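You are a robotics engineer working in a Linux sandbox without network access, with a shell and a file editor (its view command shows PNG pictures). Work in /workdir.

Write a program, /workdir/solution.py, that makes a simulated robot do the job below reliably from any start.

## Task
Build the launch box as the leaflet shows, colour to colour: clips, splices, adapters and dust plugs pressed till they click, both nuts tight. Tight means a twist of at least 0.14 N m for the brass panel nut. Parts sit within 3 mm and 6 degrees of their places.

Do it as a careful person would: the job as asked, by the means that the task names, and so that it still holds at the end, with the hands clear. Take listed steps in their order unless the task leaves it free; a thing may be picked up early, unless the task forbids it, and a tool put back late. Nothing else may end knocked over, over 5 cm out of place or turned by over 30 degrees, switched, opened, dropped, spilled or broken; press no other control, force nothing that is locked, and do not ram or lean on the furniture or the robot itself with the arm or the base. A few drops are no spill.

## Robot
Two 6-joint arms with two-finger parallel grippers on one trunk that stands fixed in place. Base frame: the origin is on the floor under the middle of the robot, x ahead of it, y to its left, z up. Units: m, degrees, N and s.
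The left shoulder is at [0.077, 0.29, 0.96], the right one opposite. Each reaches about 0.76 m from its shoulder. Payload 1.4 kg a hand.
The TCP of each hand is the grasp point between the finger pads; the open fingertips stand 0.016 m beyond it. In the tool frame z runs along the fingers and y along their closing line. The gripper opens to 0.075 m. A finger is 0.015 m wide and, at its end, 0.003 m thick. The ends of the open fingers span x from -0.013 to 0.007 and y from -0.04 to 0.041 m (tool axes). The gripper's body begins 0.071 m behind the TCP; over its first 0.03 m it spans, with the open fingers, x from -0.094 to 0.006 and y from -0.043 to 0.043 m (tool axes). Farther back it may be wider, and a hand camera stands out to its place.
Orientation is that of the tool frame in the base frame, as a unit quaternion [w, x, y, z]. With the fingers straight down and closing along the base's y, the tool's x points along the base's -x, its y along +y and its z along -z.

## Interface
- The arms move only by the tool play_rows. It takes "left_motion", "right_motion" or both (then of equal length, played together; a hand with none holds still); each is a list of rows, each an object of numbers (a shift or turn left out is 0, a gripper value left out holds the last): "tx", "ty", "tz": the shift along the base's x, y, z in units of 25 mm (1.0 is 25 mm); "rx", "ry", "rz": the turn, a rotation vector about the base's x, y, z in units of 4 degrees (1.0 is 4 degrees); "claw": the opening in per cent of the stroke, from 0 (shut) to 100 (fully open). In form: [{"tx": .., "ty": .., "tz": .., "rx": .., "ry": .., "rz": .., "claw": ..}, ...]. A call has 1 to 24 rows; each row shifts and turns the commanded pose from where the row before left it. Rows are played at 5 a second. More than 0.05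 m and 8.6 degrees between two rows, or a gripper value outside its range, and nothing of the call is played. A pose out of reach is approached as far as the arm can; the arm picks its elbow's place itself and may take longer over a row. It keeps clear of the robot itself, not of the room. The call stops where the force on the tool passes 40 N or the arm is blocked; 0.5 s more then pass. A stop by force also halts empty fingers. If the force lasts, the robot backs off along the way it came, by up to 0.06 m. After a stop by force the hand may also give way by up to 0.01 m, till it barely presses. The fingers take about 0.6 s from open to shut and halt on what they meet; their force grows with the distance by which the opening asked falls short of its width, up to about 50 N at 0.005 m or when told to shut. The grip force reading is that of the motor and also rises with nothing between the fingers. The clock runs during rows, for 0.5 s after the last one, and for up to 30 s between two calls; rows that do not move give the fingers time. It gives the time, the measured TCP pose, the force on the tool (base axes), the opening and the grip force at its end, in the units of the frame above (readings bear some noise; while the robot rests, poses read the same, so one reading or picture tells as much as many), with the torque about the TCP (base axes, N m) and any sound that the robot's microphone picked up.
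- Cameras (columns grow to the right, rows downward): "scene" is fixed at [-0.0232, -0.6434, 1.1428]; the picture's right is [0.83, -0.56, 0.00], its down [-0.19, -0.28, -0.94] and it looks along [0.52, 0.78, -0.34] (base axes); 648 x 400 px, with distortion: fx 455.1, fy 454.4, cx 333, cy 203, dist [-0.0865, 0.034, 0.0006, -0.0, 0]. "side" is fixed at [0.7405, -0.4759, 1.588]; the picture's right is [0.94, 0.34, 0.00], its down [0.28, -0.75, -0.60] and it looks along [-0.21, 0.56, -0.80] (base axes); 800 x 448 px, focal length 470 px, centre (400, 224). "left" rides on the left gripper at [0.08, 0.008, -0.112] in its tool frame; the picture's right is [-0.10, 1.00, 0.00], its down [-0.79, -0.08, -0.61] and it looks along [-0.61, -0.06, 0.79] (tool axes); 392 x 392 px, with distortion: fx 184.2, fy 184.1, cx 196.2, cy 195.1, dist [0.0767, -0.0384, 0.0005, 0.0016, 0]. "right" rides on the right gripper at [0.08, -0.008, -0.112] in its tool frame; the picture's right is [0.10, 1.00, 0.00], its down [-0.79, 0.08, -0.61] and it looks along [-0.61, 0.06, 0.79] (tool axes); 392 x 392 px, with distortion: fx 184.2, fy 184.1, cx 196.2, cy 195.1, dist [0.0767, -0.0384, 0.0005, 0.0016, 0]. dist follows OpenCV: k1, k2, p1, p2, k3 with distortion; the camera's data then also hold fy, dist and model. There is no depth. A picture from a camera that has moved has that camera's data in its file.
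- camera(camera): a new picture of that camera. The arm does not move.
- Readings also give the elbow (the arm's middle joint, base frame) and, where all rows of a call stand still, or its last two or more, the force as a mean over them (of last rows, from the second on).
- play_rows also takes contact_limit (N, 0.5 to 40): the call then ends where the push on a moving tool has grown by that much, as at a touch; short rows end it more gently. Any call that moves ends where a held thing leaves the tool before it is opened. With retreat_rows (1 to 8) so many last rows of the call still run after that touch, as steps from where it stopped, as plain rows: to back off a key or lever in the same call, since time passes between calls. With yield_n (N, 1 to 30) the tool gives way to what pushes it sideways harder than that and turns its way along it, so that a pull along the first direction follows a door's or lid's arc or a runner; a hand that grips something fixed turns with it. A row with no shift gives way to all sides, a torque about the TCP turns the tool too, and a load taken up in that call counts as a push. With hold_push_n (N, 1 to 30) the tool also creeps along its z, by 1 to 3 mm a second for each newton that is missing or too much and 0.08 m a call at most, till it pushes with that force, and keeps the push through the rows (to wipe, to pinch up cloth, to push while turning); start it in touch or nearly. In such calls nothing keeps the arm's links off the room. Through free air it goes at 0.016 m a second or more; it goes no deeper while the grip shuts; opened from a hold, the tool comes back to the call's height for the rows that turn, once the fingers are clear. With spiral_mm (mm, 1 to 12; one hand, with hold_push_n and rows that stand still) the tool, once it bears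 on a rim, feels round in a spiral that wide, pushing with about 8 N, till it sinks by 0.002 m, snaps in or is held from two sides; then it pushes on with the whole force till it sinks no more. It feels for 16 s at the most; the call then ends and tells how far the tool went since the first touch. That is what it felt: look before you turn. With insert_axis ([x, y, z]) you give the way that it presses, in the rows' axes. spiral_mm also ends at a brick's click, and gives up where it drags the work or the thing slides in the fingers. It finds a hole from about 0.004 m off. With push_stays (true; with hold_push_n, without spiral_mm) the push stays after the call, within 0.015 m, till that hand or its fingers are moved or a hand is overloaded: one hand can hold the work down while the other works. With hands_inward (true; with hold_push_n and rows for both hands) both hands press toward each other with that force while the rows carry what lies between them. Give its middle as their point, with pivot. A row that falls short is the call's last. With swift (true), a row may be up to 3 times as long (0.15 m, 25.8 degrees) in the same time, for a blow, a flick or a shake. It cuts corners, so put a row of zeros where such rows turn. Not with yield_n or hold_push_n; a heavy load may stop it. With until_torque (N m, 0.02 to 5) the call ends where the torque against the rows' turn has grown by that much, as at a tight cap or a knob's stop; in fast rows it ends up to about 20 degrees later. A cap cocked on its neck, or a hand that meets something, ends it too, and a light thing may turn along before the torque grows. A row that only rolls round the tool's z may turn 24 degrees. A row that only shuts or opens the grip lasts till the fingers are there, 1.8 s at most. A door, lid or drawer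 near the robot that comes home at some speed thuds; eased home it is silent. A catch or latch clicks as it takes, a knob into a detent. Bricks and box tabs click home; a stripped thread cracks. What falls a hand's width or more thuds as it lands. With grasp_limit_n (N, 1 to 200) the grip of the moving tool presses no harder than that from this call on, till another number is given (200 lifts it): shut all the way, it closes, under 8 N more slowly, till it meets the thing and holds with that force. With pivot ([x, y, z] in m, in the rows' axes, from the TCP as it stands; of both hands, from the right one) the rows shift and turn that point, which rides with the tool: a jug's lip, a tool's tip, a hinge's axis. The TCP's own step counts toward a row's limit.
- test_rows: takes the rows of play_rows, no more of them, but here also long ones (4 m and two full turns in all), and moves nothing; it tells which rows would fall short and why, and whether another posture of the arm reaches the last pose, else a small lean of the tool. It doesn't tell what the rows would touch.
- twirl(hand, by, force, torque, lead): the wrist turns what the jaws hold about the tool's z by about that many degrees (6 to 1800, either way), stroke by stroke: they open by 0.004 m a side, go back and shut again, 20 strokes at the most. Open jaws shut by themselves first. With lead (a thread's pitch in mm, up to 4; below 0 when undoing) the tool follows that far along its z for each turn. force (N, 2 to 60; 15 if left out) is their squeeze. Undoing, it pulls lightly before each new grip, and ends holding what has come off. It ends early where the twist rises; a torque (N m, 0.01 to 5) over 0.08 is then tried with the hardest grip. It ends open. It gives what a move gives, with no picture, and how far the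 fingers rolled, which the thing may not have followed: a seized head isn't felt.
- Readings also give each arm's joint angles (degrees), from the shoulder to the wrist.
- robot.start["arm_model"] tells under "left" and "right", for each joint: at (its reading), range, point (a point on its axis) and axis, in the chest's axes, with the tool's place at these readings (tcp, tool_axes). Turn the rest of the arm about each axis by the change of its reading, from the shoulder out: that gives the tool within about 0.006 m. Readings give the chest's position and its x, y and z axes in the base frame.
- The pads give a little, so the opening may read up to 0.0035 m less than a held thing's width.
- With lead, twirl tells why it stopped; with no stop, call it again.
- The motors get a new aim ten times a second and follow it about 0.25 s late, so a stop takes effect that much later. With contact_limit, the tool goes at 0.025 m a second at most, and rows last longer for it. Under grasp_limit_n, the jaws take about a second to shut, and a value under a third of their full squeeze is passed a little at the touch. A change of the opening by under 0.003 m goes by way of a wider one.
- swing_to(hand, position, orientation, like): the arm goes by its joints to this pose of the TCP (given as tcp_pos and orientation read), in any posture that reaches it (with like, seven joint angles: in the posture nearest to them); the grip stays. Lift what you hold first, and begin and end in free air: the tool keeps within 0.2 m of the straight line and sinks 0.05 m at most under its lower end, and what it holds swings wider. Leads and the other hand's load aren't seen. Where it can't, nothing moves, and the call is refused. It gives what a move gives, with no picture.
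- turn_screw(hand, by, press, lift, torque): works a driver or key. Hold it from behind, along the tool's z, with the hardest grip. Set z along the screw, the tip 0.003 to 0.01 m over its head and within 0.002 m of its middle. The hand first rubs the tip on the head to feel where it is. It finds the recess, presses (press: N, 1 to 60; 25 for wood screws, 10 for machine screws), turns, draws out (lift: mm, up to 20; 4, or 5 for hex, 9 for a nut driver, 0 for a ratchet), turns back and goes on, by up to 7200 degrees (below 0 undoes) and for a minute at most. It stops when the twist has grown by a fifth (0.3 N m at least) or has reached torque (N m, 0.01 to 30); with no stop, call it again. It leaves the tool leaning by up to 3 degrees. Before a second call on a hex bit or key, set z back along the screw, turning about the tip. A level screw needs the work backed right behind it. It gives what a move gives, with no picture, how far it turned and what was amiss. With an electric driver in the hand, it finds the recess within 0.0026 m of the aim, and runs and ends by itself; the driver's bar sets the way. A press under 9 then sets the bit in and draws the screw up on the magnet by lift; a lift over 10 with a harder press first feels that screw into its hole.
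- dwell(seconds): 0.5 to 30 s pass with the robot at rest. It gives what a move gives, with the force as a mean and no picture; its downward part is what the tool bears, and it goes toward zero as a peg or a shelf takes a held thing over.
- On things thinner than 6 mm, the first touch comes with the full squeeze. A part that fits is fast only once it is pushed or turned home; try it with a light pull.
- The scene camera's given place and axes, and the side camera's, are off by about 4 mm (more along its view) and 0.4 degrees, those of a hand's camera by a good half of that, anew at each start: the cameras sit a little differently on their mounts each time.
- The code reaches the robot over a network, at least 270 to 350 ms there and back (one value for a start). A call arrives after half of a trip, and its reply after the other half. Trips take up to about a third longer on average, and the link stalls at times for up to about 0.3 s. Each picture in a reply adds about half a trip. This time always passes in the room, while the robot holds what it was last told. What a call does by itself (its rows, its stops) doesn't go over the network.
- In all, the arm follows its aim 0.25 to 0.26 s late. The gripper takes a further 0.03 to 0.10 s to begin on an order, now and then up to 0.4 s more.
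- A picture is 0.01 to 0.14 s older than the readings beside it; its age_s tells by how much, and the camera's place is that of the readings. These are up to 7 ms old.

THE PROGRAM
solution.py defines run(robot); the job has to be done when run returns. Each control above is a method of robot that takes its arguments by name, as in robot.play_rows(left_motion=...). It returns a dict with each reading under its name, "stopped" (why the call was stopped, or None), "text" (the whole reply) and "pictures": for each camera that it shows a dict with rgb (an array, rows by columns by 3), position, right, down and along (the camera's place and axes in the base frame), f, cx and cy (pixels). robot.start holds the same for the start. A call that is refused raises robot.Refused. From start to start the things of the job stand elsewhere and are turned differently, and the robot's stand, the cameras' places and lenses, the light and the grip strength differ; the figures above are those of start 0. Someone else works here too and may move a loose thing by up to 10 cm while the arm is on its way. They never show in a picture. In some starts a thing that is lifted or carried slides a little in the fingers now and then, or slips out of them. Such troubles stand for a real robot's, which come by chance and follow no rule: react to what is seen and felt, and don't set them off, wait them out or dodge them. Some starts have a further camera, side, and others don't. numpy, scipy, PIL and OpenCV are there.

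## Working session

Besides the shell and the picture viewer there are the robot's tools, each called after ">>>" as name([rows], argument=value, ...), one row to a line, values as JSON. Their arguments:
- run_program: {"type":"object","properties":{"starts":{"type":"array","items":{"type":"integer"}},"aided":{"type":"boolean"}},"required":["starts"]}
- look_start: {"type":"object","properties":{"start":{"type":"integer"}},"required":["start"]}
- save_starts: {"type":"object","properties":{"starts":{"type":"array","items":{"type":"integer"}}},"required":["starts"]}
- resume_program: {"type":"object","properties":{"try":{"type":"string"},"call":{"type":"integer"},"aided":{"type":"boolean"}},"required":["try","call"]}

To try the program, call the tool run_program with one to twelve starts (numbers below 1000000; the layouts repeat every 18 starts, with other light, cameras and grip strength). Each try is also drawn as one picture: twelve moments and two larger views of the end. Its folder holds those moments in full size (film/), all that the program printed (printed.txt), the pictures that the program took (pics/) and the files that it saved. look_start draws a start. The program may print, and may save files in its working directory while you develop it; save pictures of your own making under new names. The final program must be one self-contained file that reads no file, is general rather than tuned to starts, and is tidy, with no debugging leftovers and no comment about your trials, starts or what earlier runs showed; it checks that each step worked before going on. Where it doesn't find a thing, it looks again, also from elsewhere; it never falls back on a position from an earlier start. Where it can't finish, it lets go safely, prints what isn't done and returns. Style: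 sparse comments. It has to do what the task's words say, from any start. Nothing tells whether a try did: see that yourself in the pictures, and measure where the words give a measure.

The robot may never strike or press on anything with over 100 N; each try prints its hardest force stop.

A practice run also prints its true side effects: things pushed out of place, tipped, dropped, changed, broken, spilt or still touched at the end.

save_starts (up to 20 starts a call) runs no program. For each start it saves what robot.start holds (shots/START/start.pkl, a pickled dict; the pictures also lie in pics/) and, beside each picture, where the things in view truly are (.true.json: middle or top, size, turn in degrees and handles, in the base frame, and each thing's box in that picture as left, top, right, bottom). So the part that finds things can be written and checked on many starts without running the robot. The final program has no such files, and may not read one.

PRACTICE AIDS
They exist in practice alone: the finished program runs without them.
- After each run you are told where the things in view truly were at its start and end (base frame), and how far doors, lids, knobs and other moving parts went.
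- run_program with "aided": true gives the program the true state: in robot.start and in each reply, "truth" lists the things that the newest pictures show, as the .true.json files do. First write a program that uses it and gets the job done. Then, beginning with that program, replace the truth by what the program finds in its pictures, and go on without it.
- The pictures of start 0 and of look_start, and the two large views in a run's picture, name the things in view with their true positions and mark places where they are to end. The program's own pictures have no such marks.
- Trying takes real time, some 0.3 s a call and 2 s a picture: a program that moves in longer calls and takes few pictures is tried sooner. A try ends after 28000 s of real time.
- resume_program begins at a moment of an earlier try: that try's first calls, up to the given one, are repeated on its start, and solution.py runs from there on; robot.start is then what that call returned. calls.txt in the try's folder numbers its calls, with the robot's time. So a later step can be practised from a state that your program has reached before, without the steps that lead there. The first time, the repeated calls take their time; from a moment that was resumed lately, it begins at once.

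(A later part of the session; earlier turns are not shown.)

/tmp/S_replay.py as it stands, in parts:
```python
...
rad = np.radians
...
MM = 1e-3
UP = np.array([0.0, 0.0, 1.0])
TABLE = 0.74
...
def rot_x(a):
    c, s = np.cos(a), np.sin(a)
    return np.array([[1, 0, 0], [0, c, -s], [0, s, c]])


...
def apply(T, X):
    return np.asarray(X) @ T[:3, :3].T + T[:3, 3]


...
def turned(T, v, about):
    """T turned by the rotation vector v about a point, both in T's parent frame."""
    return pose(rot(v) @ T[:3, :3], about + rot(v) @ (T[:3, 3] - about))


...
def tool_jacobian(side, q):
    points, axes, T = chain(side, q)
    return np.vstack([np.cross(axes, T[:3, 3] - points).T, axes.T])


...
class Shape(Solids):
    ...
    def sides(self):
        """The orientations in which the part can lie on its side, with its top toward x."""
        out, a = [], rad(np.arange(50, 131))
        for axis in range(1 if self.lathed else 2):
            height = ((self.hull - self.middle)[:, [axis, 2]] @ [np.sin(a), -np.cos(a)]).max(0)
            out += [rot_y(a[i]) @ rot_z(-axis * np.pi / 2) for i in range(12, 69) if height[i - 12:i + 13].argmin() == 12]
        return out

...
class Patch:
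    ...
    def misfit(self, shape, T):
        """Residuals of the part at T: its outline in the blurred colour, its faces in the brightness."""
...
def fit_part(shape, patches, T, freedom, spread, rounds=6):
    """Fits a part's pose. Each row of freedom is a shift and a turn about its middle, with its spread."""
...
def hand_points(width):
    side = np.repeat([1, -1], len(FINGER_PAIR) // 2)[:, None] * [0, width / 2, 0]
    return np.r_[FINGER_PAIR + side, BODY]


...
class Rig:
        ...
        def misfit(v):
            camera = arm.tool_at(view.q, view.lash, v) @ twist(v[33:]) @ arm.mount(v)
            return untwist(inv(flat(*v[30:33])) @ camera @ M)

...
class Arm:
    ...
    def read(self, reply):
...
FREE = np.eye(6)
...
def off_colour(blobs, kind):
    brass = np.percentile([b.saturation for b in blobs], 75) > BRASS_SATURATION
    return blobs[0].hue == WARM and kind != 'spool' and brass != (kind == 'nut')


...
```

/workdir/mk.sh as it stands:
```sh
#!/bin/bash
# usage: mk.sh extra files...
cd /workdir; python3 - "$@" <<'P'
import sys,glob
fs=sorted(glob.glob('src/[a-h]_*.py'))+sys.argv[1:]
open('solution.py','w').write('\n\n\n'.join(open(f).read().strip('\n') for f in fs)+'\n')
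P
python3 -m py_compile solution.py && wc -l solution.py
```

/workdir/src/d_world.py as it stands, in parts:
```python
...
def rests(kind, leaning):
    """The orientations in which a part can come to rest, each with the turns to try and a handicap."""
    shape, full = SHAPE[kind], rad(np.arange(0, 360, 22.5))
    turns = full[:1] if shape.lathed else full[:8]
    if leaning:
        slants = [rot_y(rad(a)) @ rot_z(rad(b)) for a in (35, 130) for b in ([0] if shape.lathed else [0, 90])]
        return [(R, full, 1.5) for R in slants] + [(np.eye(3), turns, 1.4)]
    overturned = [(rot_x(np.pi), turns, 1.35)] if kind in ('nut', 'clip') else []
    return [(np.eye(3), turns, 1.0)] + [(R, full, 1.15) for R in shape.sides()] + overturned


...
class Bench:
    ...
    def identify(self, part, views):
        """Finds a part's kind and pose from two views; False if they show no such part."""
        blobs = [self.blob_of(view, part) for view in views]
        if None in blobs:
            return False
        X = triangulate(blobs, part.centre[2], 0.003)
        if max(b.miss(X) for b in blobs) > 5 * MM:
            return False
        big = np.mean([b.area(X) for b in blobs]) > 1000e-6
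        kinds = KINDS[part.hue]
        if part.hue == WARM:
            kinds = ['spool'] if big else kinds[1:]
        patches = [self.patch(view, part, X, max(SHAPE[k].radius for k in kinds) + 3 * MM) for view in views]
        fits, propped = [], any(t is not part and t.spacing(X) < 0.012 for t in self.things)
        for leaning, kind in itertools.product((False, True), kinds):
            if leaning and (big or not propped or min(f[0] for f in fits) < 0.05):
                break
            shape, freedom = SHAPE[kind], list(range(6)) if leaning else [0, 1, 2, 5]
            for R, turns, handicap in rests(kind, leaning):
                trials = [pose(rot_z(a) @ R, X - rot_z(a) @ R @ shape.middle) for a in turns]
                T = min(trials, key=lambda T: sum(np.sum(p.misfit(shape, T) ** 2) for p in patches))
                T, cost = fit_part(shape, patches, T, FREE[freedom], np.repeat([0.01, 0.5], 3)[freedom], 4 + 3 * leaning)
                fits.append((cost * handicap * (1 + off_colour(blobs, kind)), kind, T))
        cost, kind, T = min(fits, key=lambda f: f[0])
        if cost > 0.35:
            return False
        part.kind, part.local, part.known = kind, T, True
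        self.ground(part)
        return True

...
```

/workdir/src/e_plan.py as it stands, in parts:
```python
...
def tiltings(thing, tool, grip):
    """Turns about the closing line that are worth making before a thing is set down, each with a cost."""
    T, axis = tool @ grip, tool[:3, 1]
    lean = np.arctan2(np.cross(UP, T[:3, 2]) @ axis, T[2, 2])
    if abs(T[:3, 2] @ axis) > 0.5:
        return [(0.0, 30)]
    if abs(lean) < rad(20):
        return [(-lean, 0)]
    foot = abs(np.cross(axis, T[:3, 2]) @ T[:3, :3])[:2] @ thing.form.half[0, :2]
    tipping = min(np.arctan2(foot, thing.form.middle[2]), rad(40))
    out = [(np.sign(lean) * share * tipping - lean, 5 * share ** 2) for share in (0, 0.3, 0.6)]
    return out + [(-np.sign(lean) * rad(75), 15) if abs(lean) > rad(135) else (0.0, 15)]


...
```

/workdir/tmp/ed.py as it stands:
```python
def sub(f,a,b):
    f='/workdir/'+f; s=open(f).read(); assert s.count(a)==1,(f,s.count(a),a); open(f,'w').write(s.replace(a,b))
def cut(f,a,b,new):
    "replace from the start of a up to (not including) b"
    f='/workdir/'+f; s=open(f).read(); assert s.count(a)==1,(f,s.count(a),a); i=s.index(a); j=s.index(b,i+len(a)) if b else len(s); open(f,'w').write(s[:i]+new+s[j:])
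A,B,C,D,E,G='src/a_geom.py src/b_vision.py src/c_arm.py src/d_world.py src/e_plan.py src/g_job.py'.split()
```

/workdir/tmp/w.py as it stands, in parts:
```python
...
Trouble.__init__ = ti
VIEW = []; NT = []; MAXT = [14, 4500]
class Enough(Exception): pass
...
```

```bash
cd /workdir; cat src/c_arm.py
```

```text
# ---------------------------------------------------------------- arms

STROKE = 0.075
TIP = 0.0155
CHEST = np.array([0.06, 0.0, 0.96])
BACKLASH = rad([0.17, 0.04, 0, 0, 0.05, 0.03])
FRICTION = rad([0.26, 0.85, 0.55, 0.42, 0.35, 0.45])
READY = rad([0, 22, 85, 70, 0, 0])
STIFFNESS = np.array([150, 150, 150, 13, 13, 11])
SCATTER = rad([0.025, 0.09, 0.11, 0.07, 0.07, 0.03])


# Along a finger in the tool's frame: z, the x of its flared edge, its thickness (mm).
FINGER = np.array([(15.5, -5, 2), (0, -19, 4.5), (-20, -37, 11), (-40, -57, 21), (-50, -72, 27), (-58, -96, 33)])


def finger_points():
    out = []
    for z in np.r_[15.5:-1:-3.1, -4:-60:-6]:
        back, thick = (np.interp(-z, -FINGER[:, 0], FINGER[:, i]) for i in (1, 2))
        out += [(x, y, z) for x in np.linspace(back, 6, 4 + int(-back / 9)) for y in (0, thick)]
    one = np.array(out) * MM
    return np.r_[one, one * [1, -1, 1]]


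def hand_pieces(width):
    """The corners of the convex pieces that the hand's own camera sees of it."""
    rings = [np.array([(x, width / MM / 2 + y, z) for x in (back, 6) for y in (0, thick)]) for z, back, thick in FINGER]
    body = np.array(list(itertools.product((-96, 8), (-52, 52), (-56, -100))))
    return [np.r_[a, b] * [1, e, 1] * MM for a, b in zip(rings, rings[1:]) for e in (-1, 1)] + [body * MM]


def body_points():
    body = itertools.product(np.linspace(-96, 8, 7), np.linspace(-46, 46, 7), (-66, -100))
    camera = [(x + 12 * np.cos(a), y, z + 12 * np.sin(a)) for x, z in ((80, -112), (89, -123), (60, -125), (35, -130))
              for y in (-24, -8, 8, 24) for a in np.arange(-1, 4) * np.pi / 6]
    wrist = itertools.product((-80, -8), (-36, 0, 36), (-130, -170))
    return np.array([*body, *camera, *wrist]) * MM


BODY = body_points()
FINGER_PAIR = finger_points()


def hand_points(width):
    side = np.repeat([1, -1], len(FINGER_PAIR) // 2)[:, None] * [0, width / 2, 0]
    return np.r_[FINGER_PAIR + side, BODY]


class Trouble(Exception):
    """A step went wrong in a way that looking again may mend."""


class Rig:
    """Kalman filter over the trunk's lean, each arm's errors and the places of case and panel."""
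    SLOT = {'left': np.r_[0:27, 54:57], 'right': np.r_[27:57], 'case': np.r_[57:60], 'panel': np.r_[60:63]}

    def __init__(self):
        # Per joint: offset, flex under gravity, play under gravity; then the camera's mount and the arm's base.
        mean = np.r_[rad([0] * 6 + [0, .05, .04, .2, .15, 0] + [0, 0, 0, .07, .08, 0] + [0] * 6), 0, 0, -4 * MM]
        spread = np.r_[rad([.5, .7, .8, 2.3, 1.3, 2.3, 0, .025, .07, .1, .2, 0, 0, 0, 0, .07, .04, .05]),
                       [2.2 * MM] * 3, rad([.25] * 3), 7 * MM, 4 * MM, 3 * MM]
        self.x = np.r_[mean, mean, 0, -0.015, 0, np.zeros(6)]
        self.P = np.diag(np.r_[spread, spread, 0.004, 0.006, 0.006, np.ones(6)] ** 2)

    def place(self, name):
        return flat(*self.x[self.SLOT[name]])

    def reset(self, name, T, shift=0.03, turn=0.2):
        i = self.SLOT[name]
        self.x[i] = T[0, 3], T[1, 3], yaw_of(T)
        self.P[i], self.P[:, i] = 0, 0
        self.P[i, i] = np.array([shift, shift, turn]) ** 2

    def update(self, view, name, M, information):
        """Takes in a sighting M of case or panel; False if it does not fit what is known."""
        arm = view.arm
        i = np.r_[self.SLOT[arm.side], self.SLOT[name]]

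        def misfit(v):
            camera = arm.tool_at(view.q, view.lash, v) @ twist(v[33:]) @ arm.mount(v)
            return untwist(inv(flat(*v[30:33])) @ camera @ M)

        x = self.x
        for _ in range(2):
            r, J = jacobian(misfit, np.r_[x[i], np.zeros(6)], 1e-5)
            noise = J[:, 33:] * np.repeat([0.4 * MM, rad(0.11)], 3)
            H = np.zeros((6, len(x)))
            H[:, i] = J[:, :33]
            S = H @ self.P @ H.T + noise @ noise.T + 4 * np.linalg.inv(information)
            gain = self.P @ H.T @ np.linalg.inv(S)
            surprise = r + H @ (self.x - x)
            x = self.x - gain @ surprise
        if surprise @ np.linalg.solve(S, surprise) > 40:
            return False
        self.x, self.P = x, self.P - gain @ S @ gain.T
        return True


def between(A, B, s):
    return pose(rot(s * rotvec(B[:3, :3] @ A[:3, :3].T)) @ A[:3, :3], A[:3, 3] + s * (B[:3, 3] - A[:3, 3]))


def gap(A, B):
    """Shift and turn from A to B in the base's axes."""
    return np.r_[B[:3, 3] - A[:3, 3], rotvec(B[:3, :3] @ A[:3, :3].T)]


def apart(A, B, shift, degrees):
    return norm(gap(A, B) / np.repeat([shift, rad(degrees)], 3))


class Arm:
    """q holds the joints as read, aim the joints as commanded, tool the true pose of the TCP."""
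    WEIGHT = np.array([1 / MM, 1 / MM, 0.6 / MM, 1 / rad(1.6), 1 / rad(1.6), 1 / rad(1.0)])

    def __init__(self, robot, side, rig):
        self.robot, self.side, self.rig = robot, side, rig
        self.base = shoulder(side)
        self.lash = np.zeros(6)
        self.stiction = FRICTION[:, None] * [-1, 1] - rad([0, 0.2, 0, 0.05, 0, 0])[:, None]
        self.load, self.weight, self.held_width = None, 0.0, 0.0
        self.clicked, self.clear, self.relaxed = False, True, False
        self.q = None
        self.read(robot.start)
        self.aim = self.q
        self.camera = self.reported = inv(forward(side, self.q)) @ View(robot.start['pictures'][side]).T

    def read(self, reply):
        j, e = reply[self.side + '_joint angles'], SIGN[self.side]
        w, *xyz = reply[self.side + '_orientation']
        q = self.fused(rad([e * j[0], j[1], j[3], j[4], e * (j[5] - 90), e * j[6]]),
                       pose(Rotation.from_quat([*xyz, w]).as_matrix(), reply[self.side + '_tcp_pos']))
        if self.q is not None:
            self.lash = np.clip(self.lash - (q - self.q), -BACKLASH, BACKLASH)
        self.q, self.reply = q, reply
        self.width = reply[self.side + '_grip_width']
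        self.force = np.array(reply[self.side + '_force'])
        self.listen(reply)

    def listen(self, reply):
        """A part snaps as it clicks home and pops as it comes out again."""
        for sound in re.findall(r'\b(snap|pop)\b', reply.get('text', '')):
            self.clicked = sound == 'snap'

    def call(self, control, **arguments):
        self.clear = self.relaxed = False
        try:
            self.read(getattr(self.robot, control)(**arguments))
        except self.robot.Refused as refusal:
            raise Trouble(f'{control} was refused: {refusal}')

    @property
    def lag(self):
        """How far each joint's command must lead, backward and forward, to move it."""
        if not self.weight:
            return self.stiction
        return self.stiction + (self.levers(self.load.local)[2] * self.weight / STIFFNESS)[:, None]

    def fused(self, q, T):
        """Joint angles that agree best with their rounded readings and with the tool's pose."""
        weight = 1 / np.repeat([0.07 * MM, rad(0.04)], 3)
        J = tool_jacobian(self.side, q) * weight[:, None]
        return q + np.linalg.solve(J.T @ J + np.eye(6) / rad(0.04) ** 2, J.T @ (gap(forward(self.side, q), T) * weight))

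    def error(self, q, lash, x=None):
        x = self.rig.x[Rig.SLOT[self.side]] if x is None else x
        g = gravity(self.side, q)
        return x[:6] + x[6:12] * g + x[12:18] * np.tanh(g / 0.05) + lash

    def tool_at(self, q, lash, x=None):
        return self.trunk(x) @ forward(self.side, q + self.error(q, lash, x))

    def trunk(self, x=None):
        x = self.rig.x[Rig.SLOT[self.side]] if x is None else x
        return shifted(turned(np.eye(4), x[27:30], CHEST), x[24:27])

    def mount(self, x=None):
        x = self.rig.x[Rig.SLOT[self.side]] if x is None else x
        return self.camera @ twist(x[18:24])

    @property
    def tool(self):
        return self.tool_at(self.q, self.lash)

    def strain(self, T):
        """A cost for being near the joints' limits or full stretch at T."""
        q = inverse(self.side, inv(self.trunk()) @ T)
        if q is not None:
            q = q - self.rig.x[Rig.SLOT[self.side]][:6]
        if slack(q) < 2.5:
            return np.inf
        beyond = np.maximum(Q_LOW - q, q - Q_HIGH)
        return 4 * np.exp(beyond / rad([8, 8, 16, 6, 20, 8])).sum() + 8 * np.exp(beyond[2] / rad(6))

    def within_reach(self, T):
        """T, drawn in by a few millimetres if the arm does not stretch that far."""
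        inward = unit((self.base - T[:3, 3]) * [1, 1, 0])
        for short in np.arange(7) * MM:
            if self.strain(shifted(T, short * inward)) < np.inf:
                return shifted(T, short * inward)
        raise Trouble('a pose is out of reach')

    def above(self, T, height):
        """The pose from which a dip by that height ends at T."""
        q = self.solve(T)
        if q is None:
            raise Trouble('a pose is out of reach')
        return self.tool_at(q + np.eye(6)[1] * height / tool_jacobian(self.side, q)[2, 1], 0)

    def solve(self, T):
        """Joint readings that put the true TCP at T, or None."""
        q = inverse(self.side, inv(self.trunk()) @ T)
        return None if q is None else q - self.error(q - self.error(q, 0), 0)

    def play(self, stops, opening=None, pace=0.04, **options):
        """Commands a run through joint vectors, in rows no longer than pace; returns the last reply."""
        aims, turn = [self.aim], rad(18 if options.get('swift') else 8)
        for q in stops:
            q0 = aims[-1]
            poses = [forward(self.side, q0 + (q - q0) * s) for s in np.linspace(0, 1, 9)]
            steps = np.array([gap(a, b) for a, b in zip(poses, poses[1:])])
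            n = int(8 * max(norm(steps[:, :3], axis=1).max() / pace, norm(steps[:, 3:], axis=1).max() / turn)) + 1
            aims += [q0 + (q - q0) * (k + 1) / n for k in range(n)]
        for first in range(0, len(aims) - 1, 24):
            part = aims[first:first + 25]
            poses = [forward(self.side, q) for q in part]
            rows = [dict(zip(('tx', 'ty', 'tz', 'rx', 'ry', 'rz'), (gap(a, b) / np.repeat([0.025, rad(4)], 3)).tolist()))
                    for a, b in zip(poses, poses[1:])]
            if opening is not None:
                rows[0]['claw'] = float(np.clip(100 * opening / STROKE, 0, 100))
            self.call('play_rows', **{self.side + '_motion': rows}, **options)
            self.aim, reply = part[-1], self.reply
            stop = reply['stopped'] or 'out of reach' in reply['text'] and 'out of reach'
            if stop:
                self.relax()
                if 'until_torque' in options:
                    break
                raise Trouble(f'the {self.side} arm stopped: {stop}')
        return reply

    def grip(self, opening, **options):
        self.play([self.aim], opening, **options)

    def push(self, force):
        self.call('play_rows', **{self.side + '_motion': [{}] * 10}, hold_push_n=force)

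    def sweep(self, stops, opening=None, pace=0.04):
        self.play(stops, opening, pace, **({} if self.load else {'swift': True}))
        for _ in range(3):
            if abs(self.aim - self.q).max() > rad(2.5):
                self.call('dwell', seconds=0.5)
        self.take_up_lash()

    def take_up_lash(self):
        """After a long move each joint trails its aim in the way that it went last."""
        self.lash = -BACKLASH * np.tanh((self.aim - self.q) / rad(0.1))

    def swing(self, aim):
        """Sets the joints' aims exactly, which rows do not."""
        aim, e = np.clip(aim, Q_LOW + rad(0.3), Q_HIGH - rad(0.3)), SIGN[self.side]
        T, a = forward(self.side, aim), np.degrees(aim).tolist()
        *xyz, w = Rotation.from_matrix(T[:3, :3]).as_quat().tolist()
        self.call('swing_to', hand=self.side, position=T[:3, 3].tolist(), orientation=[w, *xyz],
                  like=[e * a[0], a[1], 0.0, a[2], a[3], 90 + e * a[4], e * a[5]])
        self.aim = self.q if self.reply['stopped'] else aim

    def relax(self):
        """Commands the arm to where it is, so that no joint is about to slip."""
        if not self.relaxed:
            self.swing(self.q + self.lag.mean(1))
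        self.relaxed = True

    def levers(self, grip=np.eye(4)):
        points, axes, T = chain(self.side, self.q + self.error(self.q, 0))
        return np.vstack([np.cross(axes, (T @ grip)[:3, 3] - points).T, axes.T])

    def correction(self, goal, grip=np.eye(4), weight=WEIGHT, joints=range(6), later=()):
        """The joint turns that gain more than their stick and slip would cost, and the present miss.

        Joints in later are left for a later move but count as free."""
        J, e = self.levers(grip) * weight[:, None], gap(self.tool @ grip, goal) * weight
        scatter = (norm(J, axis=0) * SCATTER) ** 2
        options = []
        for n in range(len(joints) + 1):
            for free in map(list, itertools.combinations(joints, n)):
                dq = np.zeros(6)
                dq[free + list(later)] = np.linalg.lstsq(J[:, free + list(later)], e, rcond=1e-4)[0]
                rest = e - J @ dq
                beyond = np.maximum(Q_LOW - self.q - dq, self.q + dq - Q_HIGH) + rad(1.5)
                dq[list(later)] = 0
                options.append((rest @ rest + scatter[free].sum() + 1e4 * (beyond[free] > 0).sum(), dq, rest))
        return min(options, key=lambda o: o[0])[1], options[0][2] / weight

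    def lead(self, way):
        return way * np.maximum(way * np.where(way > 0, self.lag[:, 1], self.lag[:, 0]), way * (self.aim - self.q))

    def learn(self, way, before):
        trail = self.aim - self.q - (self.lag - self.stiction)[:, 0]
        for j in np.flatnonzero(way * (self.q - before) > rad(0.05)):
            seen = way[j] * np.clip(way[j] * trail[j], 0.2 * FRICTION[j], 1.8 * FRICTION[j])
            self.stiction[j, int(way[j] > 0)] += 0.3 * (seen - self.stiction[j, int(way[j] > 0)])

    def nudge(self, dq, free_air=True):
        """Turns joints by dq, allowing for friction and backlash; the others keep their aim."""
        way, before = np.sign(dq), self.q
        self.swing(np.where(way, self.q + dq + self.lash + way * BACKLASH + self.lead(way), self.aim))
        if self.reply['stopped']:
            raise Trouble(f"the {self.side} arm stopped: {self.reply['stopped']}")
        if free_air:
            self.learn(way, before)

    def dip(self, depth, grip=np.eye(4), free_air=False):
        """Lowers or lifts by the shoulder alone, along an arc that is known beforehand."""
        self.nudge(np.eye(6)[1] * -depth / self.levers(grip)[2, 1], free_air)

    def touch_down(self, depths):
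        """Dips by one depth after the other till the hand or its load bears on something; tells whether it does."""
        for depth in depths:
            goal = self.tool[2, 3] - depth
            self.dip(depth)
            if self.tool[2, 3] - goal > 2 * MM:
                return True
        return False

    def glide(self, goal, pace=0.012, free_air=True):
        """A straight move, as far as the arm reaches, in which each joint's command leads by its friction."""
        start, before = self.tool, self.q
        d = gap(start, goal)
        n = int(max(norm(d[:3]) / pace, norm(d[3:]) / rad(300 * pace))) + 1
        q, aims, lag = before, [], self.lag
        way = np.sign(self.correction(goal)[0]) if norm(d[:3]) < 0.03 else np.ones(6)
        free = way != 0
        for k in range(n):
            T, last = between(start, goal, (k + 1) / n), q
            for _ in range(4):
                J = tool_jacobian(self.side, q) * self.WEIGHT[:, None] * free
                e = gap(self.tool_at(q, np.where(free, -BACKLASH * way, self.lash)), T) * self.WEIGHT
                step = np.linalg.lstsq(J, e, rcond=1e-4)[0]
                q = np.clip(q + step / max(1, abs(step).max() / 0.1), Q_LOW + rad(1), Q_HIGH - rad(1))
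                way = np.where(q > last, 1, -1) * free
            if norm(gap(self.tool_at(q, 0), T) * self.WEIGHT) > 6:
                break
            lead = np.where(way > 0, lag[:, 1], lag[:, 0])
            if k == 0:
                aims.append(np.where(free, before + 0.8 * lead, self.aim))
            aims.append(np.where(free, np.clip(q + lead, Q_LOW, Q_HIGH), self.aim))
        self.play(aims or [self.aim])
        if free_air:
            self.learn(way, before)

    def roll(self, start, angle, about, **options):
        """Turns the tool from the pose start about an upright axis."""
        steps = np.linspace(0, angle, int(abs(angle) / rad(14 if options.get('swift') else 6)) + 2)
        path = [self.solve(turned(start, UP * a, about)) for a in steps]
        if any(q is None for q in path):
            raise Trouble('no room to turn the wrist')
        path = np.array(path) + (self.q - path[0]) * np.linspace(1, 0, len(path))[:, None] ** 4
        way = np.tanh(np.gradient(path, axis=0) / rad(0.05))
        reply = self.play(path + self.lag.mean(1) + way * (0.4 * np.ptp(self.lag, axis=1) + BACKLASH), **options)
        self.take_up_lash()
        return reply

    def settle(self, goal, grip=np.eye(4), weight=WEIGHT, tolerance=1.0, tries=5, **joints):
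        """Nudges until the weighted miss is within tolerance; returns that miss."""
        for left in range(tries, -1, -1):
            dq, miss = self.correction(goal, grip, weight, **joints)
            if not left or norm(miss * weight) < tolerance or not dq.any():
                return miss
            self.nudge(dq)

    def look(self):
        """A picture taken with the arm at rest."""
        for _ in range(4):
            reply = self.robot.camera(camera=self.side)
            self.listen(reply)
            view = View(reply['pictures'][self.side])
            steady = apart(forward(self.side, self.q) @ self.reported, view.T, 1.4 * MM, 0.45) < 1
            if not steady:
                self.call('dwell', seconds=0.5)
            self.reported = inv(forward(self.side, self.q)) @ view.T
            if steady:
                break
        view.arm, view.q, view.lash, view.width = self, self.q, self.lash, self.width
        self.locate(view)
        return view

    def locate(self, view):
        view.tool = self.tool_at(view.q, view.lash)
        view.T = view.tool @ self.mount()
        view.fingers = view.covered([apply(view.tool, X) for X in hand_pieces(view.width + 1.5 * MM)])
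        view.hand = view.hidden = grown(view.fingers, 3)
```

```bash
cd /workdir; grep -n "def sides" -A14 src/b_vision.py; grep -n "^SHAPE" -B2 -A22 src/b_vision.py; cd tmp; export OMP_NUM_THREADS=1 OPENBLAS_NUM_THREADS=1; python3 t64.py | tail -60
```

```text
369:    def sides(self):
370-        """The orientations in which the part can lie on its side, with its top toward x."""
371-        out, a = [], rad(np.arange(50, 131))
372-        for axis in range(1 if self.lathed else 2):
373-            height = ((self.hull - self.middle)[:, [axis, 2]] @ [np.sin(a), -np.cos(a)]).max(0)
374-            out += [rot_y(a[i]) @ rot_z(-axis * np.pi / 2) for i in range(12, 69) if height[i - 12:i + 13].argmin() == 12]
375-        return out
376-
377-    def draw(self, view, M, up, corner, size):
378-        eye, bright = inv(M)[:3, 3], self.cap & (self.normals @ up > 0.7)
379-        uv = np.int32(((view.project(apply(M, self.points)) - corner + 0.5) * self.FINE - 0.5) * 16)
380-        canvas = np.zeros((size[1] * self.FINE, size[0] * self.FINE, 4), np.uint8)
381-        front = np.flatnonzero(((eye - self.points[self.ends[:-1]]) * self.normals).sum(1) > 0)
382-        for i in front[np.argsort((self.span - abs(self.level - eye[2]))[front], kind='stable')]:
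383-            cv2.fillConvexPoly(canvas, uv[self.ends[i]:self.ends[i + 1]], (0, 0, 0, 255) if bright[i] else self.feeds[i], shift=4)
60-
61-# Slabs from the foot up; 'dark' and 'light' mark a hole's mouth and the splice's cap.
62:SHAPES = {
63-    'spool': [disc(0, 0, 0, 2, 56), disc(0, 0, 2, 24, 50, 'none'), disc(0, 0, 24, 26, 56),
64-              disc(0, 0, 26, 26.02, 16, 'none')],
65-    'clip': [disc(0, 0, 0, 10.4, 23.7), disc(0, 0, 10.4, 11.7, 21.9), disc(0, 0, 0, 0.02, 5.2, 'dark')],
66-    'splice': [box(0, 0, 0, 4.7, 37.8, 6.1), box(0, 0, 4.7, 6.5, 30, 5.2, 'light')],
67-    'nut': [disc(0, 0, 0, 1.3, 15.5), disc(0, 0, 1.3, 7, 11), disc(0, 0, 7, 16.5, 21.2), disc(0, 0, 16.5, 17.7, 18.5)],
68-    'adapter': [box(0, 0, 0, 11, 13.2, 10.8), box(0, 0, 11, 13.4, 22, 10.9), box(0, 0, 13.4, 25.6, 13.1, 11.2),
69-                box(0, 0, 24.8, 24.82, 9, 7.2, 'dark')],
70-    'plug': [box(0, 0, 0, 8, 9, 7), box(0, 0, 8, 9.5, 13, 10.7), box(0, 0, 9.5, 20.3, 11.3, 5.7)],
71-}
72-
73-
74-class Solids:
75-    """Upright boxes and cylinders in one frame."""
76-
77-    def __init__(self, solids):
78-        self.solids = solids
79-        self.round = np.array([s[0] for s in solids])
80-        self.lathed = self.round[0]
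81-        self.mid = np.array([s[1] for s in solids])
82-        self.half = np.array([s[2] for s in solids])
83-        X = np.vstack([np.vstack(rings(s)) for s in solids])
84-        self.hull = X[ConvexHull(X).vertices]
--
450-
451-
452:SHAPE = {kind: Shape(slabs, 0.05 if kind == 'nut' else 0.4) for kind, slabs in SHAPES.items()}
453-
454-
455-def fit_part(shape, patches, T, freedom, spread, rounds=6):
456-    """Fits a part's pose. Each row of freedom is a shift and a turn about its middle, with its spread."""
457-    middle, freedom, spread = apply(T, shape.middle), np.asarray(freedom, float), np.asarray(spread, float)
458-
459-    def at(x):
460-        v = x @ freedom
461-        return shifted(turned(T, v[3:], middle), v[:3])
462-
463-    def residual(x):
464-        return np.concatenate([p.misfit(shape, at(x)) for p in patches] + [0.3 * x / spread])
465-
466-    step = np.where(norm(freedom[:, :3], axis=1) > 0, 0.35 * MM, rad(2.5))
467-    x, cost = refine(residual, np.zeros(len(step)), step, rounds)
468-    return at(x), cost / max(1, sum(p.count for p in patches))
030_start9 46 tilt 0 up 0.020 side 1.40 wrongside 1.44 over 1.22
031_start0 104 tilt 0 up 0.010 side 2.00 wrongside 2.36 over 1.20
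031_start0 112 tilt 0 up 0.016 side 1.42 wrongside 1.78 over 1.18
031_start0 118 tilt 0 up 0.025 side 1.28 wrongside 1.34 over 1.21
031_start1 24 tilt 0 up 0.013 side 1.62 wrongside 1.75 over 1.12
031_start1 93 tilt 0 up 0.014 side 1.49 wrongside 1.79 over 1.12
031_start1 101 tilt 0 up 0.009 side 1.81 wrongside 2.33 over 1.21
031_start1 107 tilt 0 up 0.011 side 1.76 wrongside 1.91 over 1.09
031_start10 87 tilt 0 up 0.011 side 1.71 wrongside 1.87 over 1.31
031_start10 93 tilt 0 up 0.010 side 1.98 wrongside 2.19 over 1.15
031_start10 101 tilt 90 up 0.045 side 0.68 wrongside 1.35 over 1.01
031_start10 107 tilt 90 up 0.044 side 0.75 wrongside 1.27 over 1.01
031_start10 113 tilt 90 up 0.050 side 0.73 wrongside 1.17 over 0.97
031_start10 119 tilt 90 up 0.024 side 0.34 wrongside 1.38 over 0.93
031_start10 125 tilt 90 up 0.047 side 0.18 wrongside 0.70 over 0.44
031_start10 133 tilt 90 up 0.064 side 0.22 wrongside 0.52 over 0.37
031_start10 139 tilt 180 up 0.011 side 1.27 wrongside 1.61 over 0.51
031_start11 49 tilt 0 up 0.013 side 1.55 wrongside 2.18 over 1.26
031_start11 110 tilt 0 up 0.013 side 1.49 wrongside 2.28 over 1.26
031_start11 116 tilt 0 up 0.017 side 1.51 wrongside 1.99 over 1.20
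031_start11 129 tilt 90 up 0.052 side 0.60 wrongside 0.91 over 0.76
031_start11 135 tilt 90 up 0.038 side 0.59 wrongside 0.84 over 0.73
031_start11 141 tilt 90 up 0.042 side 0.84 wrongside 1.10 over 1.02
031_start11 146 tilt 90 up 0.047 side 0.92 wrongside 1.10 over 1.04
031_start11 152 tilt 90 up 0.021 side 0.51 wrongside 1.53 over 1.00
031_start11 158 tilt 90 up 0.033 side 0.51 wrongside 1.16 over 0.91
031_start11 164 tilt 90 up 0.024 side 0.40 wrongside 1.38 over 0.95
031_start11 170 tilt 90 up 0.023 side 0.47 wrongside 1.43 over 0.95
031_start11 176 tilt 90 up 0.030 side 0.48 wrongside 1.25 over 0.90
031_start12 93 tilt 0 up 0.008 side 1.94 wrongside 3.10 over 1.40
031_start12 99 tilt 0 up 0.010 side 1.63 wrongside 2.55 over 1.36
031_start12 107 tilt 0 up 0.012 side 1.23 wrongside 1.72 over 1.17
031_start12 113 tilt 0 up 0.008 side 2.40 wrongside 2.98 over 1.31
031_start13 84 tilt 0 up 0.011 side 1.83 wrongside 2.41 over 1.46
031_start13 90 tilt 0 up 0.009 side 2.42 wrongside 2.56 over 1.19
031_start13 98 tilt 0 up 0.014 side 1.12 wrongside 1.55 over 1.22
031_start13 104 tilt 0 up 0.012 side 1.95 wrongside 2.31 over 1.26
031_start14 100 tilt 0 up 0.010 side 1.63 wrongside 2.04 over 1.12
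031_start14 108 tilt 0 up 0.019 side 0.98 wrongside 1.14 over 1.18
031_start14 114 tilt 0 up 0.026 side 0.99 wrongside 1.16 over 1.16
031_start14 120 tilt 0 up 0.007 side 2.54 wrongside 2.69 over 1.29
031_start16 94 tilt 0 up 0.012 side 1.33 wrongside 2.11 over 1.10
031_start16 102 tilt 0 up 0.011 side 1.20 wrongside 1.61 over 1.10
031_start16 108 tilt 0 up 0.008 side 2.25 wrongside 2.68 over 1.29
031_start4 85 tilt 0 up 0.015 side 1.10 wrongside 1.67 over 1.03
031_start4 93 tilt 0 up 0.009 side 2.59 wrongside 3.52 over 1.65
031_start4 99 tilt 0 up 0.012 side 2.56 wrongside 3.12 over 1.57
031_start4 107 tilt 0 up 0.014 side 2.47 wrongside 2.84 over 1.34
031_start6 103 tilt 0 up 0.011 side 1.37 wrongside 1.59 over 1.28
031_start6 109 tilt 0 up 0.008 side 2.17 wrongside 2.57 over 1.24
031_start7 109 tilt 0 up 0.012 side 1.54 wrongside 1.63 over 1.18
031_start7 115 tilt 0 up 0.017 side 2.73 wrongside 3.09 over 1.82
031_start7 125 tilt 0 up 0.011 side 1.41 wrongside 2.01 over 1.59
031_start7 131 tilt 0 up 0.013 side 2.05 wrongside 2.46 over 1.37
031_start9 46 tilt 0 up 0.016 side 1.62 wrongside 1.65 over 1.20
031_start9 85 tilt 0 up 0.014 side 0.95 wrongside 1.55 over 1.00
031_start9 99 tilt 0 up 0.015 side 0.99 wrongside 1.54 over 1.04
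031_start9 107 tilt 0 up 0.009 side 2.01 wrongside 2.98 over 1.51
031_start9 115 tilt 0 up 0.016 side 1.38 wrongside 1.46 over 1.17
031_start9 121 tilt 0 up 0.010 side 2.05 wrongside 2.17 over 1.12
```

```bash
cd /workdir/tmp; cat > e4.py <<'P'
from ed import *
sub(D,"""    overturned = [(rot_x(np.pi), turns, 1.35)] if kind in ('nut', 'clip') else []
    return [(np.eye(3), turns, 1.0)] + [(R, full, 1.15) for R in shape.sides()] + overturned""",
"""    overturned = [(rot_x(np.pi), turns, 1.35)] if kind in ('nut', 'clip', 'splice') else []
    return [(np.eye(3), turns, 1.0)] + [(R, full, 1.09 if kind == 'splice' else 1.15) for R in shape.sides()] + overturned""")
sub(D,"""                T = min(trials, key=lambda T: sum(np.sum(p.misfit(shape, T) ** 2) for p in patches))
                T, cost = fit_part(shape, patches, T, FREE[freedom], np.repeat([0.01, 0.5], 3)[freedom], 4 + 3 * leaning)
                fits.append((cost * handicap * (1 + off_colour(blobs, kind)), kind, T))
""","""                start = min(trials, key=lambda T: sum(np.sum(p.misfit(shape, T) ** 2) for p in patches))
                for T in [start] + [turned(start, UP * np.pi, X)] * int(kind == 'splice' and abs(R[2, 2]) < 0.5):
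                    T, cost = fit_part(shape, patches, T, FREE[freedom], np.repeat([0.01, 0.5], 3)[freedom], 4 + 3 * leaning)
                    fits.append((cost * handicap * (1 + off_colour(blobs, kind)), kind, T))
""")
sub(E,"(-np.sign(lean) * rad(75), 15) if abs(lean)","(-np.sign(lean) * rad(75), 14 + foot / 0.002) if abs(lean)")
sub('tmp/w.py',"MAXT = [14, 4500]","MAXT = [10, 3400]")
P
python3 e4.py; cd ..; ./mk.sh tmp/dev.py tmp/w.py; export OMP_NUM_THREADS=1 OPENBLAS_NUM_THREADS=1; cat tmp/fake.py | head -150; time python3 tmp/fake.py 9 | tail -40
```

```text
2637 solution.py
"""Kinematic stand-in for logic tests: python3 tmp/fake.py START [seed]"""
import sys, pickle, time, importlib.util, os
import numpy as np, cv2
sys.path.insert(0, '/workdir/tmp')
from truth import truth
spec = importlib.util.spec_from_file_location('S', os.environ.get('SOL', '/workdir/solution.py')); S = importlib.util.module_from_spec(spec); sys.modules['S'] = S; spec.loader.exec_module(S)
from S import pose, rot, rot_x, rot_y, rot_z, inv, apply, forward, inverse, rad, norm, unit, UP, MM, TABLE, SIGN, flat, Rotation, shifted, tilt_of, yaw_of, wrap
KIND = {'plug': 'plug', 'adapter': 'adapter', 'nut': 'nut', 'clip': 'clip', 'splice': 'splice', 'spool': 'spool', 'case': 'case', 'panel': 'panel'}
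COL = dict(nut='brass', clip='red', splice='purple')
WIDTH = dict(spool=55, clip=23, nut=20.7)
class Th:
    def __init__(s, kind, colour, T, form=None):
        s.kind, s.colour, s.local, s.on = kind, colour, T, None; s.form = form or (S.Solids(S.case_solids()) if kind == 'case' else S.Solids(S.panel_solids()) if kind == 'panel' else S.SHAPE[kind]); s.fast = False; s.turn = 0
    @property
    def T(s): return s.local if s.on is None else s.on.T @ s.local
class FArm:
    def __init__(s, side, q, rng):
        s.side, s.q, s.aim, s.w, s.held = side, q.copy(), q.copy(), .075, None; s.off = rng.normal(0, 1, 6) * rad([.4, .5, .6, 2, 1, 2]); s.cmd = forward(side, q); s.tz = 0; s.lash = np.zeros(6)
    @property
    def T(s): return forward(s.side, s.q + s.off + s.lash)
class Fake:
    class Refused(Exception): pass
    def __init__(s, n, seed=0):
        s.rng = rng = np.random.default_rng(n * 100 + seed); st = pickle.load(open(f'/workdir/shots/{n % 18}/start.pkl', 'rb')); s.t = 0; s.pics = 0; s.heard = ''
        s.things = []
        for t in truth(n % 18):
            kind = KIND.get(t['name'].split()[-1])
            if not kind: continue
            th = Th(kind, COL.get(kind, t['name'].split()[0]), None); R = rot_z(rad(t['yaw'])); c = np.array(t['centre'])
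            if t['tilt'] > 60 and kind in ('adapter', 'plug', 'nut'): R = R @ th.form.sides()[0]
            th.local = pose(R, np.r_[c[:2], TABLE - (th.form.hull @ R.T)[:, 2].min()] - (R @ th.form.middle) * [1, 1, 0]); s.things.append(th)
        s.case, s.panel = [next(t for t in s.things if t.kind == k) for k in ('case', 'panel')]
        for kind, colour in (('adapter', 'teal'), ('plug', 'teal'), ('tray', 'white')):
            if any(t.kind == kind and t.colour == colour for t in s.things): continue
            while True:
                p = np.array([rng.uniform(.36, .66), rng.uniform(-.38, .1), TABLE])
                if min(t.form.distances(apply(inv(t.T), p[None]))[0] for t in s.things) > (.08 if kind == 'tray' else .05): break
            s.things.append(Th(kind, colour, flat(p[0], p[1], rng.uniform(-3, 3)), S.Solids([S.box(0, 0, 0, 6, 70, 70, 'white')]) if kind == 'tray' else None))
        s.arms = {}; s.cam = {}; s.pic0 = st['pictures']
        for h in ('left', 'right'):
            j, e = st[h + '_joint angles'], SIGN[h]; q = rad([e * j[0], j[1], j[3], j[4], e * (j[5] - 90), e * j[6]]); s.arms[h] = FArm(h, q, rng); s.cam[h] = inv(forward(h, q)) @ S.View(st['pictures'][h]).T
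        v = S.View(st['pictures']['left']); s.rays = {h: S.View(st['pictures'][h]).rays(np.stack(np.meshgrid(np.arange(392), np.arange(392)), -1).reshape(-1, 2)) for h in s.arms}
        s.start = s.reply(); s.start['pictures'] = st['pictures']; s.events = []
    def reply(s, stopped=None):
        r = dict(stopped=stopped, text=s.heard, time=s.t); s.heard = ''
        for h, a in s.arms.items():
            T = forward(h, a.q); *xyz, w = Rotation.from_matrix(T[:3, :3]).as_quat(); d = np.degrees(a.q); e = SIGN[h]
            r.update({h + '_tcp_pos': T[:3, 3].round(4).tolist(), h + '_orientation': np.round([w, *xyz], 3).tolist(), h + '_force': [0, 0, 0], h + '_torque': [0, 0, a.tz], h + '_grip_width': round(a.w, 4), h + '_grip_force': 0,
                      h + '_joint angles': np.round([e * d[0], d[1], 0, d[2], d[3], 90 + e * d[4], e * d[5]], 1).tolist()})
        return r
    def seats(s, th):
        k = th.kind
        if k in ('spool', 'clip'): return [(s.case, flat(x * MM, y * MM, 0, z * MM), e * MM, t * MM) for c, (x, y) in S.HUBS.items() for z, e, t in [(4, 23.2, 2) if k == 'spool' else (30.5, 7.8, 1.1)]]
        if k == 'splice': return [(s.case, flat(x * MM, y * MM, 0, .0165), .003, .0019) for x, y in S.CRADLES]
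        if k == 'panel': return [(s.case, flat(0, 0, 0, .05), .008, .0012)]
        if k == 'nut': return [(s.case, flat(x * MM, y * MM, 0, .0525), .0055, .0015) for x, y in S.STUDS]
        if k in ('adapter', 'plug'): return [(s.panel, flat(x * MM, y * MM, 0, z * MM), e * MM, .001) for x, y in S.PORTS.values() for z, e in [(-9, 11) if k == 'adapter' else (9, 7.6)]]
        return []
    def support(s, th, T, pushed=False):
        """height by which th at T must rise; the seat it is in"""
        for f, L, entry, tol in s.seats(th):
            D = inv(f.T @ L) @ T; d = norm(D[:2, 3]); yaw = 0 if th.kind in ('spool', 'clip', 'nut') else abs(wrap(yaw_of(D), 2 * np.pi if th.kind == 'panel' else np.pi))
            if d < .008 and D[2, 3] < entry + .02:
                inside = getattr(th, 'inside', False) and D[2, 3] < entry
                if inside or d < tol and yaw < rad(.8 if th.kind == 'panel' else 5) and tilt_of(D) < rad(7):
                    stop = 0 if pushed or th.fast or th.kind in ('spool', 'panel') else .002
                    if th.kind == 'nut': stop = .005 - th.turn / 360 * MM
                    th.inside = D[2, 3] < entry - .0003
                    return stop - D[2, 3], (f, L)
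                return entry - D[2, 3], None
        th.inside = False
        return TABLE - apply(T, th.form.hull)[:, 2].min(), None
    def step(s, a, aim, pushed=False):
        a.aim = aim; fr = S.FRICTION; off = -rad([0, .2, 0, .05, 0, 0]); q0 = a.q.copy(); q = np.clip(a.q, aim - off - fr, aim - off + fr)
        q = q + (q != a.q) * s.rng.normal(0, 1, 6) * S.SCATTER * .7; a.q = q; a.lash = np.clip(a.lash - (q - q0), -S.BACKLASH, S.BACKLASH)
        th = a.held
        if th:
            if th.kind == 'nut' and th.inside_flag:
                dz = -np.degrees(wrap(yaw_of(a.T) - yaw_of(forward(a.side, q0 + a.off)))); th.turn = min(1830, th.turn + dz); a.tz = .33 if th.turn >= 1830 else .05
            if th.fast:
                D = th.T[2, 3] - (a.T @ a.grip)[2, 3]
                a.q[1] += D / S.tool_jacobian(a.side, a.q)[2, 1]
                if th.kind == 'nut': th.local[2, 3] = .0575 - th.turn / 360 * MM
                return
            for _ in range(2):
                up, seat = s.support(th, a.T @ a.grip, pushed)
                if up > 0: a.q[1] += up / S.tool_jacobian(a.side, a.q)[2, 1]
            th.on = None; th.local = a.T @ a.grip; th.inside_flag = bool(seat) and th.inside
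            if seat and th.inside and (pushed and up > -1e-4 and th.kind not in ('spool', 'panel', 'nut') or th.kind == 'nut' and th.turn > 200): s.fit(th, seat); s.heard = 'heard: snap' * (th.kind != 'nut')
        X = apply(a.T, S.hand_points(a.w)[::2])
        if X[:, 2].min() < TABLE - .001: s.event('hand in table %.1f' % ((TABLE - X[:, 2].min()) * 1e3))
        for t in s.things:
            if t is not th:
                Y = apply(inv(t.T), X); Y = Y[norm(Y - t.form.middle, axis=1) < t.form.radius]
                if len(Y) and t.form.distances(Y).min() < -.001: s.event(f'hand in {t.colour} {t.kind}')
    def event(s, e):
        if not s.events or s.events[-1] != e: print('   [fake] %.0f' % s.t, e)
        s.events.append(e)
    def fit(s, th, seat):
        f, L = seat; th.on = f; th.local = L @ pose(rot_z(yaw_of(inv(f.T) @ th.T) * 0 if th.kind != 'splice' else 0)); th.fast = th.kind not in ('spool', 'panel'); s.event(f'fitted {th.colour} {th.kind}')
    def claw(s, a, w):
        if a.held and w > a.w + .001:
            th = a.held; a.held = None; a.tz = 0
            if not th.fast:
                up, seat = s.support(th, th.T)
                if seat and (th.kind in ('spool', 'panel')): s.fit(th, seat)
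                elif seat: T = th.T; th.on = seat[0]; th.local = seat[1] @ pose(p=UP * (.005 - th.turn / 360 * MM if th.kind == 'nut' else .002))
                else:
                    T = th.T
                    if -up > .006: s.event(f'dropped {th.kind} from {-up * 1e3:.0f}')
                    Rs = [np.eye(3)] + (th.form.sides() if th.kind in S.SHAPE else []) + [rot_x(np.pi)]; Rs += [R @ rot_z(np.pi) for R in Rs]
                    R0 = max(Rs, key=lambda R: R[2] @ T[2, :3]) if not (th.kind in S.SHAPE and th.form.lathed and 50 < np.degrees(tilt_of(T)) < 130) else T[:3, :3]
                    R = rot(S.aligning(T[:3, :3] @ R0[2], UP)) @ T[:3, :3]; c = apply(T, th.form.middle); th.local = pose(R, c - R @ th.form.middle); th.local[2, 3] += TABLE - apply(th.local, th.form.hull)[:, 2].min()
        if a.held: return
        if w < a.w:
            best = None
            pad = np.array([(x, y, z) for x in (-.004, 0, .004) for z in np.arange(.0015, .015, .0016) for y in np.linspace(-a.w / 2, a.w / 2, 120)])
            for th in s.things:
                hit = th.form.distances(apply(inv(th.T) @ a.T, pad)) < 0
                if hit.any() and (best is None or th.form.radius < best[0].form.radius): best = th, pad[hit, 1].min(), pad[hit, 1].max()
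            if best and best[2] - best[1] > w:
                th, lo, hi = best; a.w = hi - lo; a.held = th; a.grip = shifted(inv(a.T) @ th.T, [0, -(lo + hi) / 2, 0]); th.inside_flag = th.on is not None; th.inside = th.on is not None; return
        a.w = w
    def play_rows(s, left_motion=None, right_motion=None, swift=False, hold_push_n=None, until_torque=None, **kw):
        a, rows = (s.arms['left'], left_motion) if left_motion else (s.arms['right'], right_motion); s.t += .85 + .2 * len(rows); assert len(rows) <= 24
        for r in rows:
            d = np.array([r.get(k, 0) for k in ('tx', 'ty', 'tz', 'rx', 'ry', 'rz')]) * np.repeat([.025, rad(4)], 3); k = 3 if swift else 1
            if norm(d[:3]) > .05 * k or norm(d[3:]) > rad(8.6) * k: raise s.Refused('row too long')
        for r in rows:
            d = np.array([r.get(k, 0) for k in ('tx', 'ty', 'tz', 'rx', 'ry', 'rz')]) * np.repeat([.025, rad(4)], 3); a.cmd = pose(rot(d[3:]) @ a.cmd[:3, :3], a.cmd[:3, 3] + d[:3])
            if 'claw' in r: s.claw(a, r['claw'] / 100 * .075)
            q = inverse(a.side, a.cmd)
            if S.slack(q) < -.01: s.heard = 'out of reach'; return s.reply()
            s.step(a, q)
            if until_torque and a.tz > .3 and not getattr(a, 'tight', 0): a.tight = 1; return s.reply('torque')
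        a.tight = 0
        if hold_push_n and a.held:
            th = a.held; up, seat = s.support(th, th.T, True)
            if seat: s.fit(th, seat); s.heard = 'heard: snap'; a.q = inverse(a.side, shifted(a.T, UP * min(up, 0))) - a.off - a.lash
        return s.reply()
    def swing_to(s, hand, position, orientation, like):
        a = s.arms[hand]; w, *xyz = orientation; a.cmd = pose(Rotation.from_quat([*xyz, w]).as_matrix(), position); s.t += 1.5; q = inverse(hand, a.cmd)
        if q is None: raise s.Refused('no')
        for x in np.linspace(a.aim, q, 5)[1:]: s.step(a, x)
        return s.reply()
    def dwell(s, seconds): s.t += seconds; return s.reply()
    def camera(s, camera):
        a = s.arms[camera]; C = a.T @ s.cam[camera]; eye = C[:3, 3]; rays = s.rays[camera] @ C[:3, :3].T; s.t += .55; s.pics += 1
        depth = np.where(rays[:, 2] < -1e-3, (TABLE - eye[2]) / np.minimum(rays[:, 2], -1e-3), 9); X = eye + rays * depth[:, None]
        on = (X[:, 0] > .3) & (X[:, 0] < .9) & (abs(X[:, 1] - .12) < .62); img = np.where(on[:, None], np.array(S.RGB['table'], float), np.array([70., 90, 130])); depth[~on] = 9
   [fake] 814 hand in table 6.5
   [fake] 816 hand in table 6.3
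   [fake] 830 hand in table 1.9
   [fake] 831 hand in table 3.0
   [fake] 831 hand in table 3.1
   [fake] 831 hand in table 4.9
   [fake] 831 hand in table 5.8
   [fake] 834 hand in table 5.9
   [fake] 854 hand in table 2.2
   [fake] 855 hand in table 3.5
   [fake] 855 hand in table 3.6
   [fake] 855 hand in table 4.5
   [fake] 855 hand in table 5.7
   [fake] 857 hand in table 5.9
   [fake] 857 hand in table 6.0
   [fake] 859 hand in table 5.8
   [fake] 870 hand in table 2.4
   [fake] 871 hand in table 3.7
   [fake] 871 hand in table 4.6
   [fake] 871 hand in table 5.6
   [fake] 893 hand in table 2.2
   [fake] 894 hand in table 3.2
   [fake] 894 hand in table 5.1
   [fake] 894 hand in table 5.6
   [fake] 896 hand in table 5.9
   [fake] 896 hand in table 6.0
   [fake] 898 hand in table 5.7
   [fake] 913 fitted purple splice
   [fake] 1011 fitted port panel
   [fake] 1080 fitted brass nut
   [fake] 1540 fitted blue adapter
   [fake] 1623 fitted green adapter
   [fake] 1716 fitted beige adapter
   [fake] 1805 fitted teal adapter
   [fake] 1881 fitted blue plug
   [fake] 1975 fitted green plug
   [fake] 2071 fitted beige plug
   [fake] 2163 fitted teal plug
troubles 8 last teal dust plug
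FAKE 9 sim 2172 real 124 pics 353 fitted 17 tight [np.False_, True] hits []
real	2m4.939s
user	1m46.245s
sys	0m11.591s
```

```bash
cd /workdir/tmp; cat > e5.py <<'P'
from ed import *
sub('tmp/fake.py',"""        th = a.held
        if th:
            if th.kind == 'nut' and th.inside_flag:""","""        th = a.held
        for _ in range(2):
            up = TABLE - apply(a.T, S.hand_points(a.w))[:, 2].min()
            if up > 0: a.q[1] += up / S.tool_jacobian(a.side, a.q)[2, 1]
        if th:
            if th.kind == 'nut' and th.inside_flag:""")
s=open('fake.py').read().replace('1830','1530').replace('th.turn / 360 * MM','th.turn / 300 * MM'); open('fake.py','w').write(s)
P
python3 e5.py; cd ..; export OMP_NUM_THREADS=1 OPENBLAS_NUM_THREADS=1; (python3 tmp/fake.py 9 > /tmp/f9.txt &  python3 tmp/fake.py 6 > /tmp/f6.txt; wait); grep -E "Trying|Giving|Trace|Error|fake|FAKE|stroke" /tmp/f9.txt | cut -c1-140 | uniq | head -70; grep -E "Trying|Giving|Trace|Error|FAKE" /tmp/f6.txt
```

```text
   [fake] 279 fitted yellow spool
   [fake] 316 fitted orange spool
   [fake] 385 fitted red clip
   [fake] 507 fitted purple splice
   [fake] 669 fitted port panel
   [fake] 733 fitted brass nut
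   [fake] 1119 fitted blue adapter
   [fake] 1197 fitted green adapter
   [fake] 1291 fitted beige adapter
   [fake] 1381 fitted teal adapter
FAKE 9 sim 2588 real 174 pics 565 fitted 13 tight [True, np.False_] hits []
FAKE 6 sim 2524 real 187 pics 527 fitted 17 tight [True, True] hits []
```

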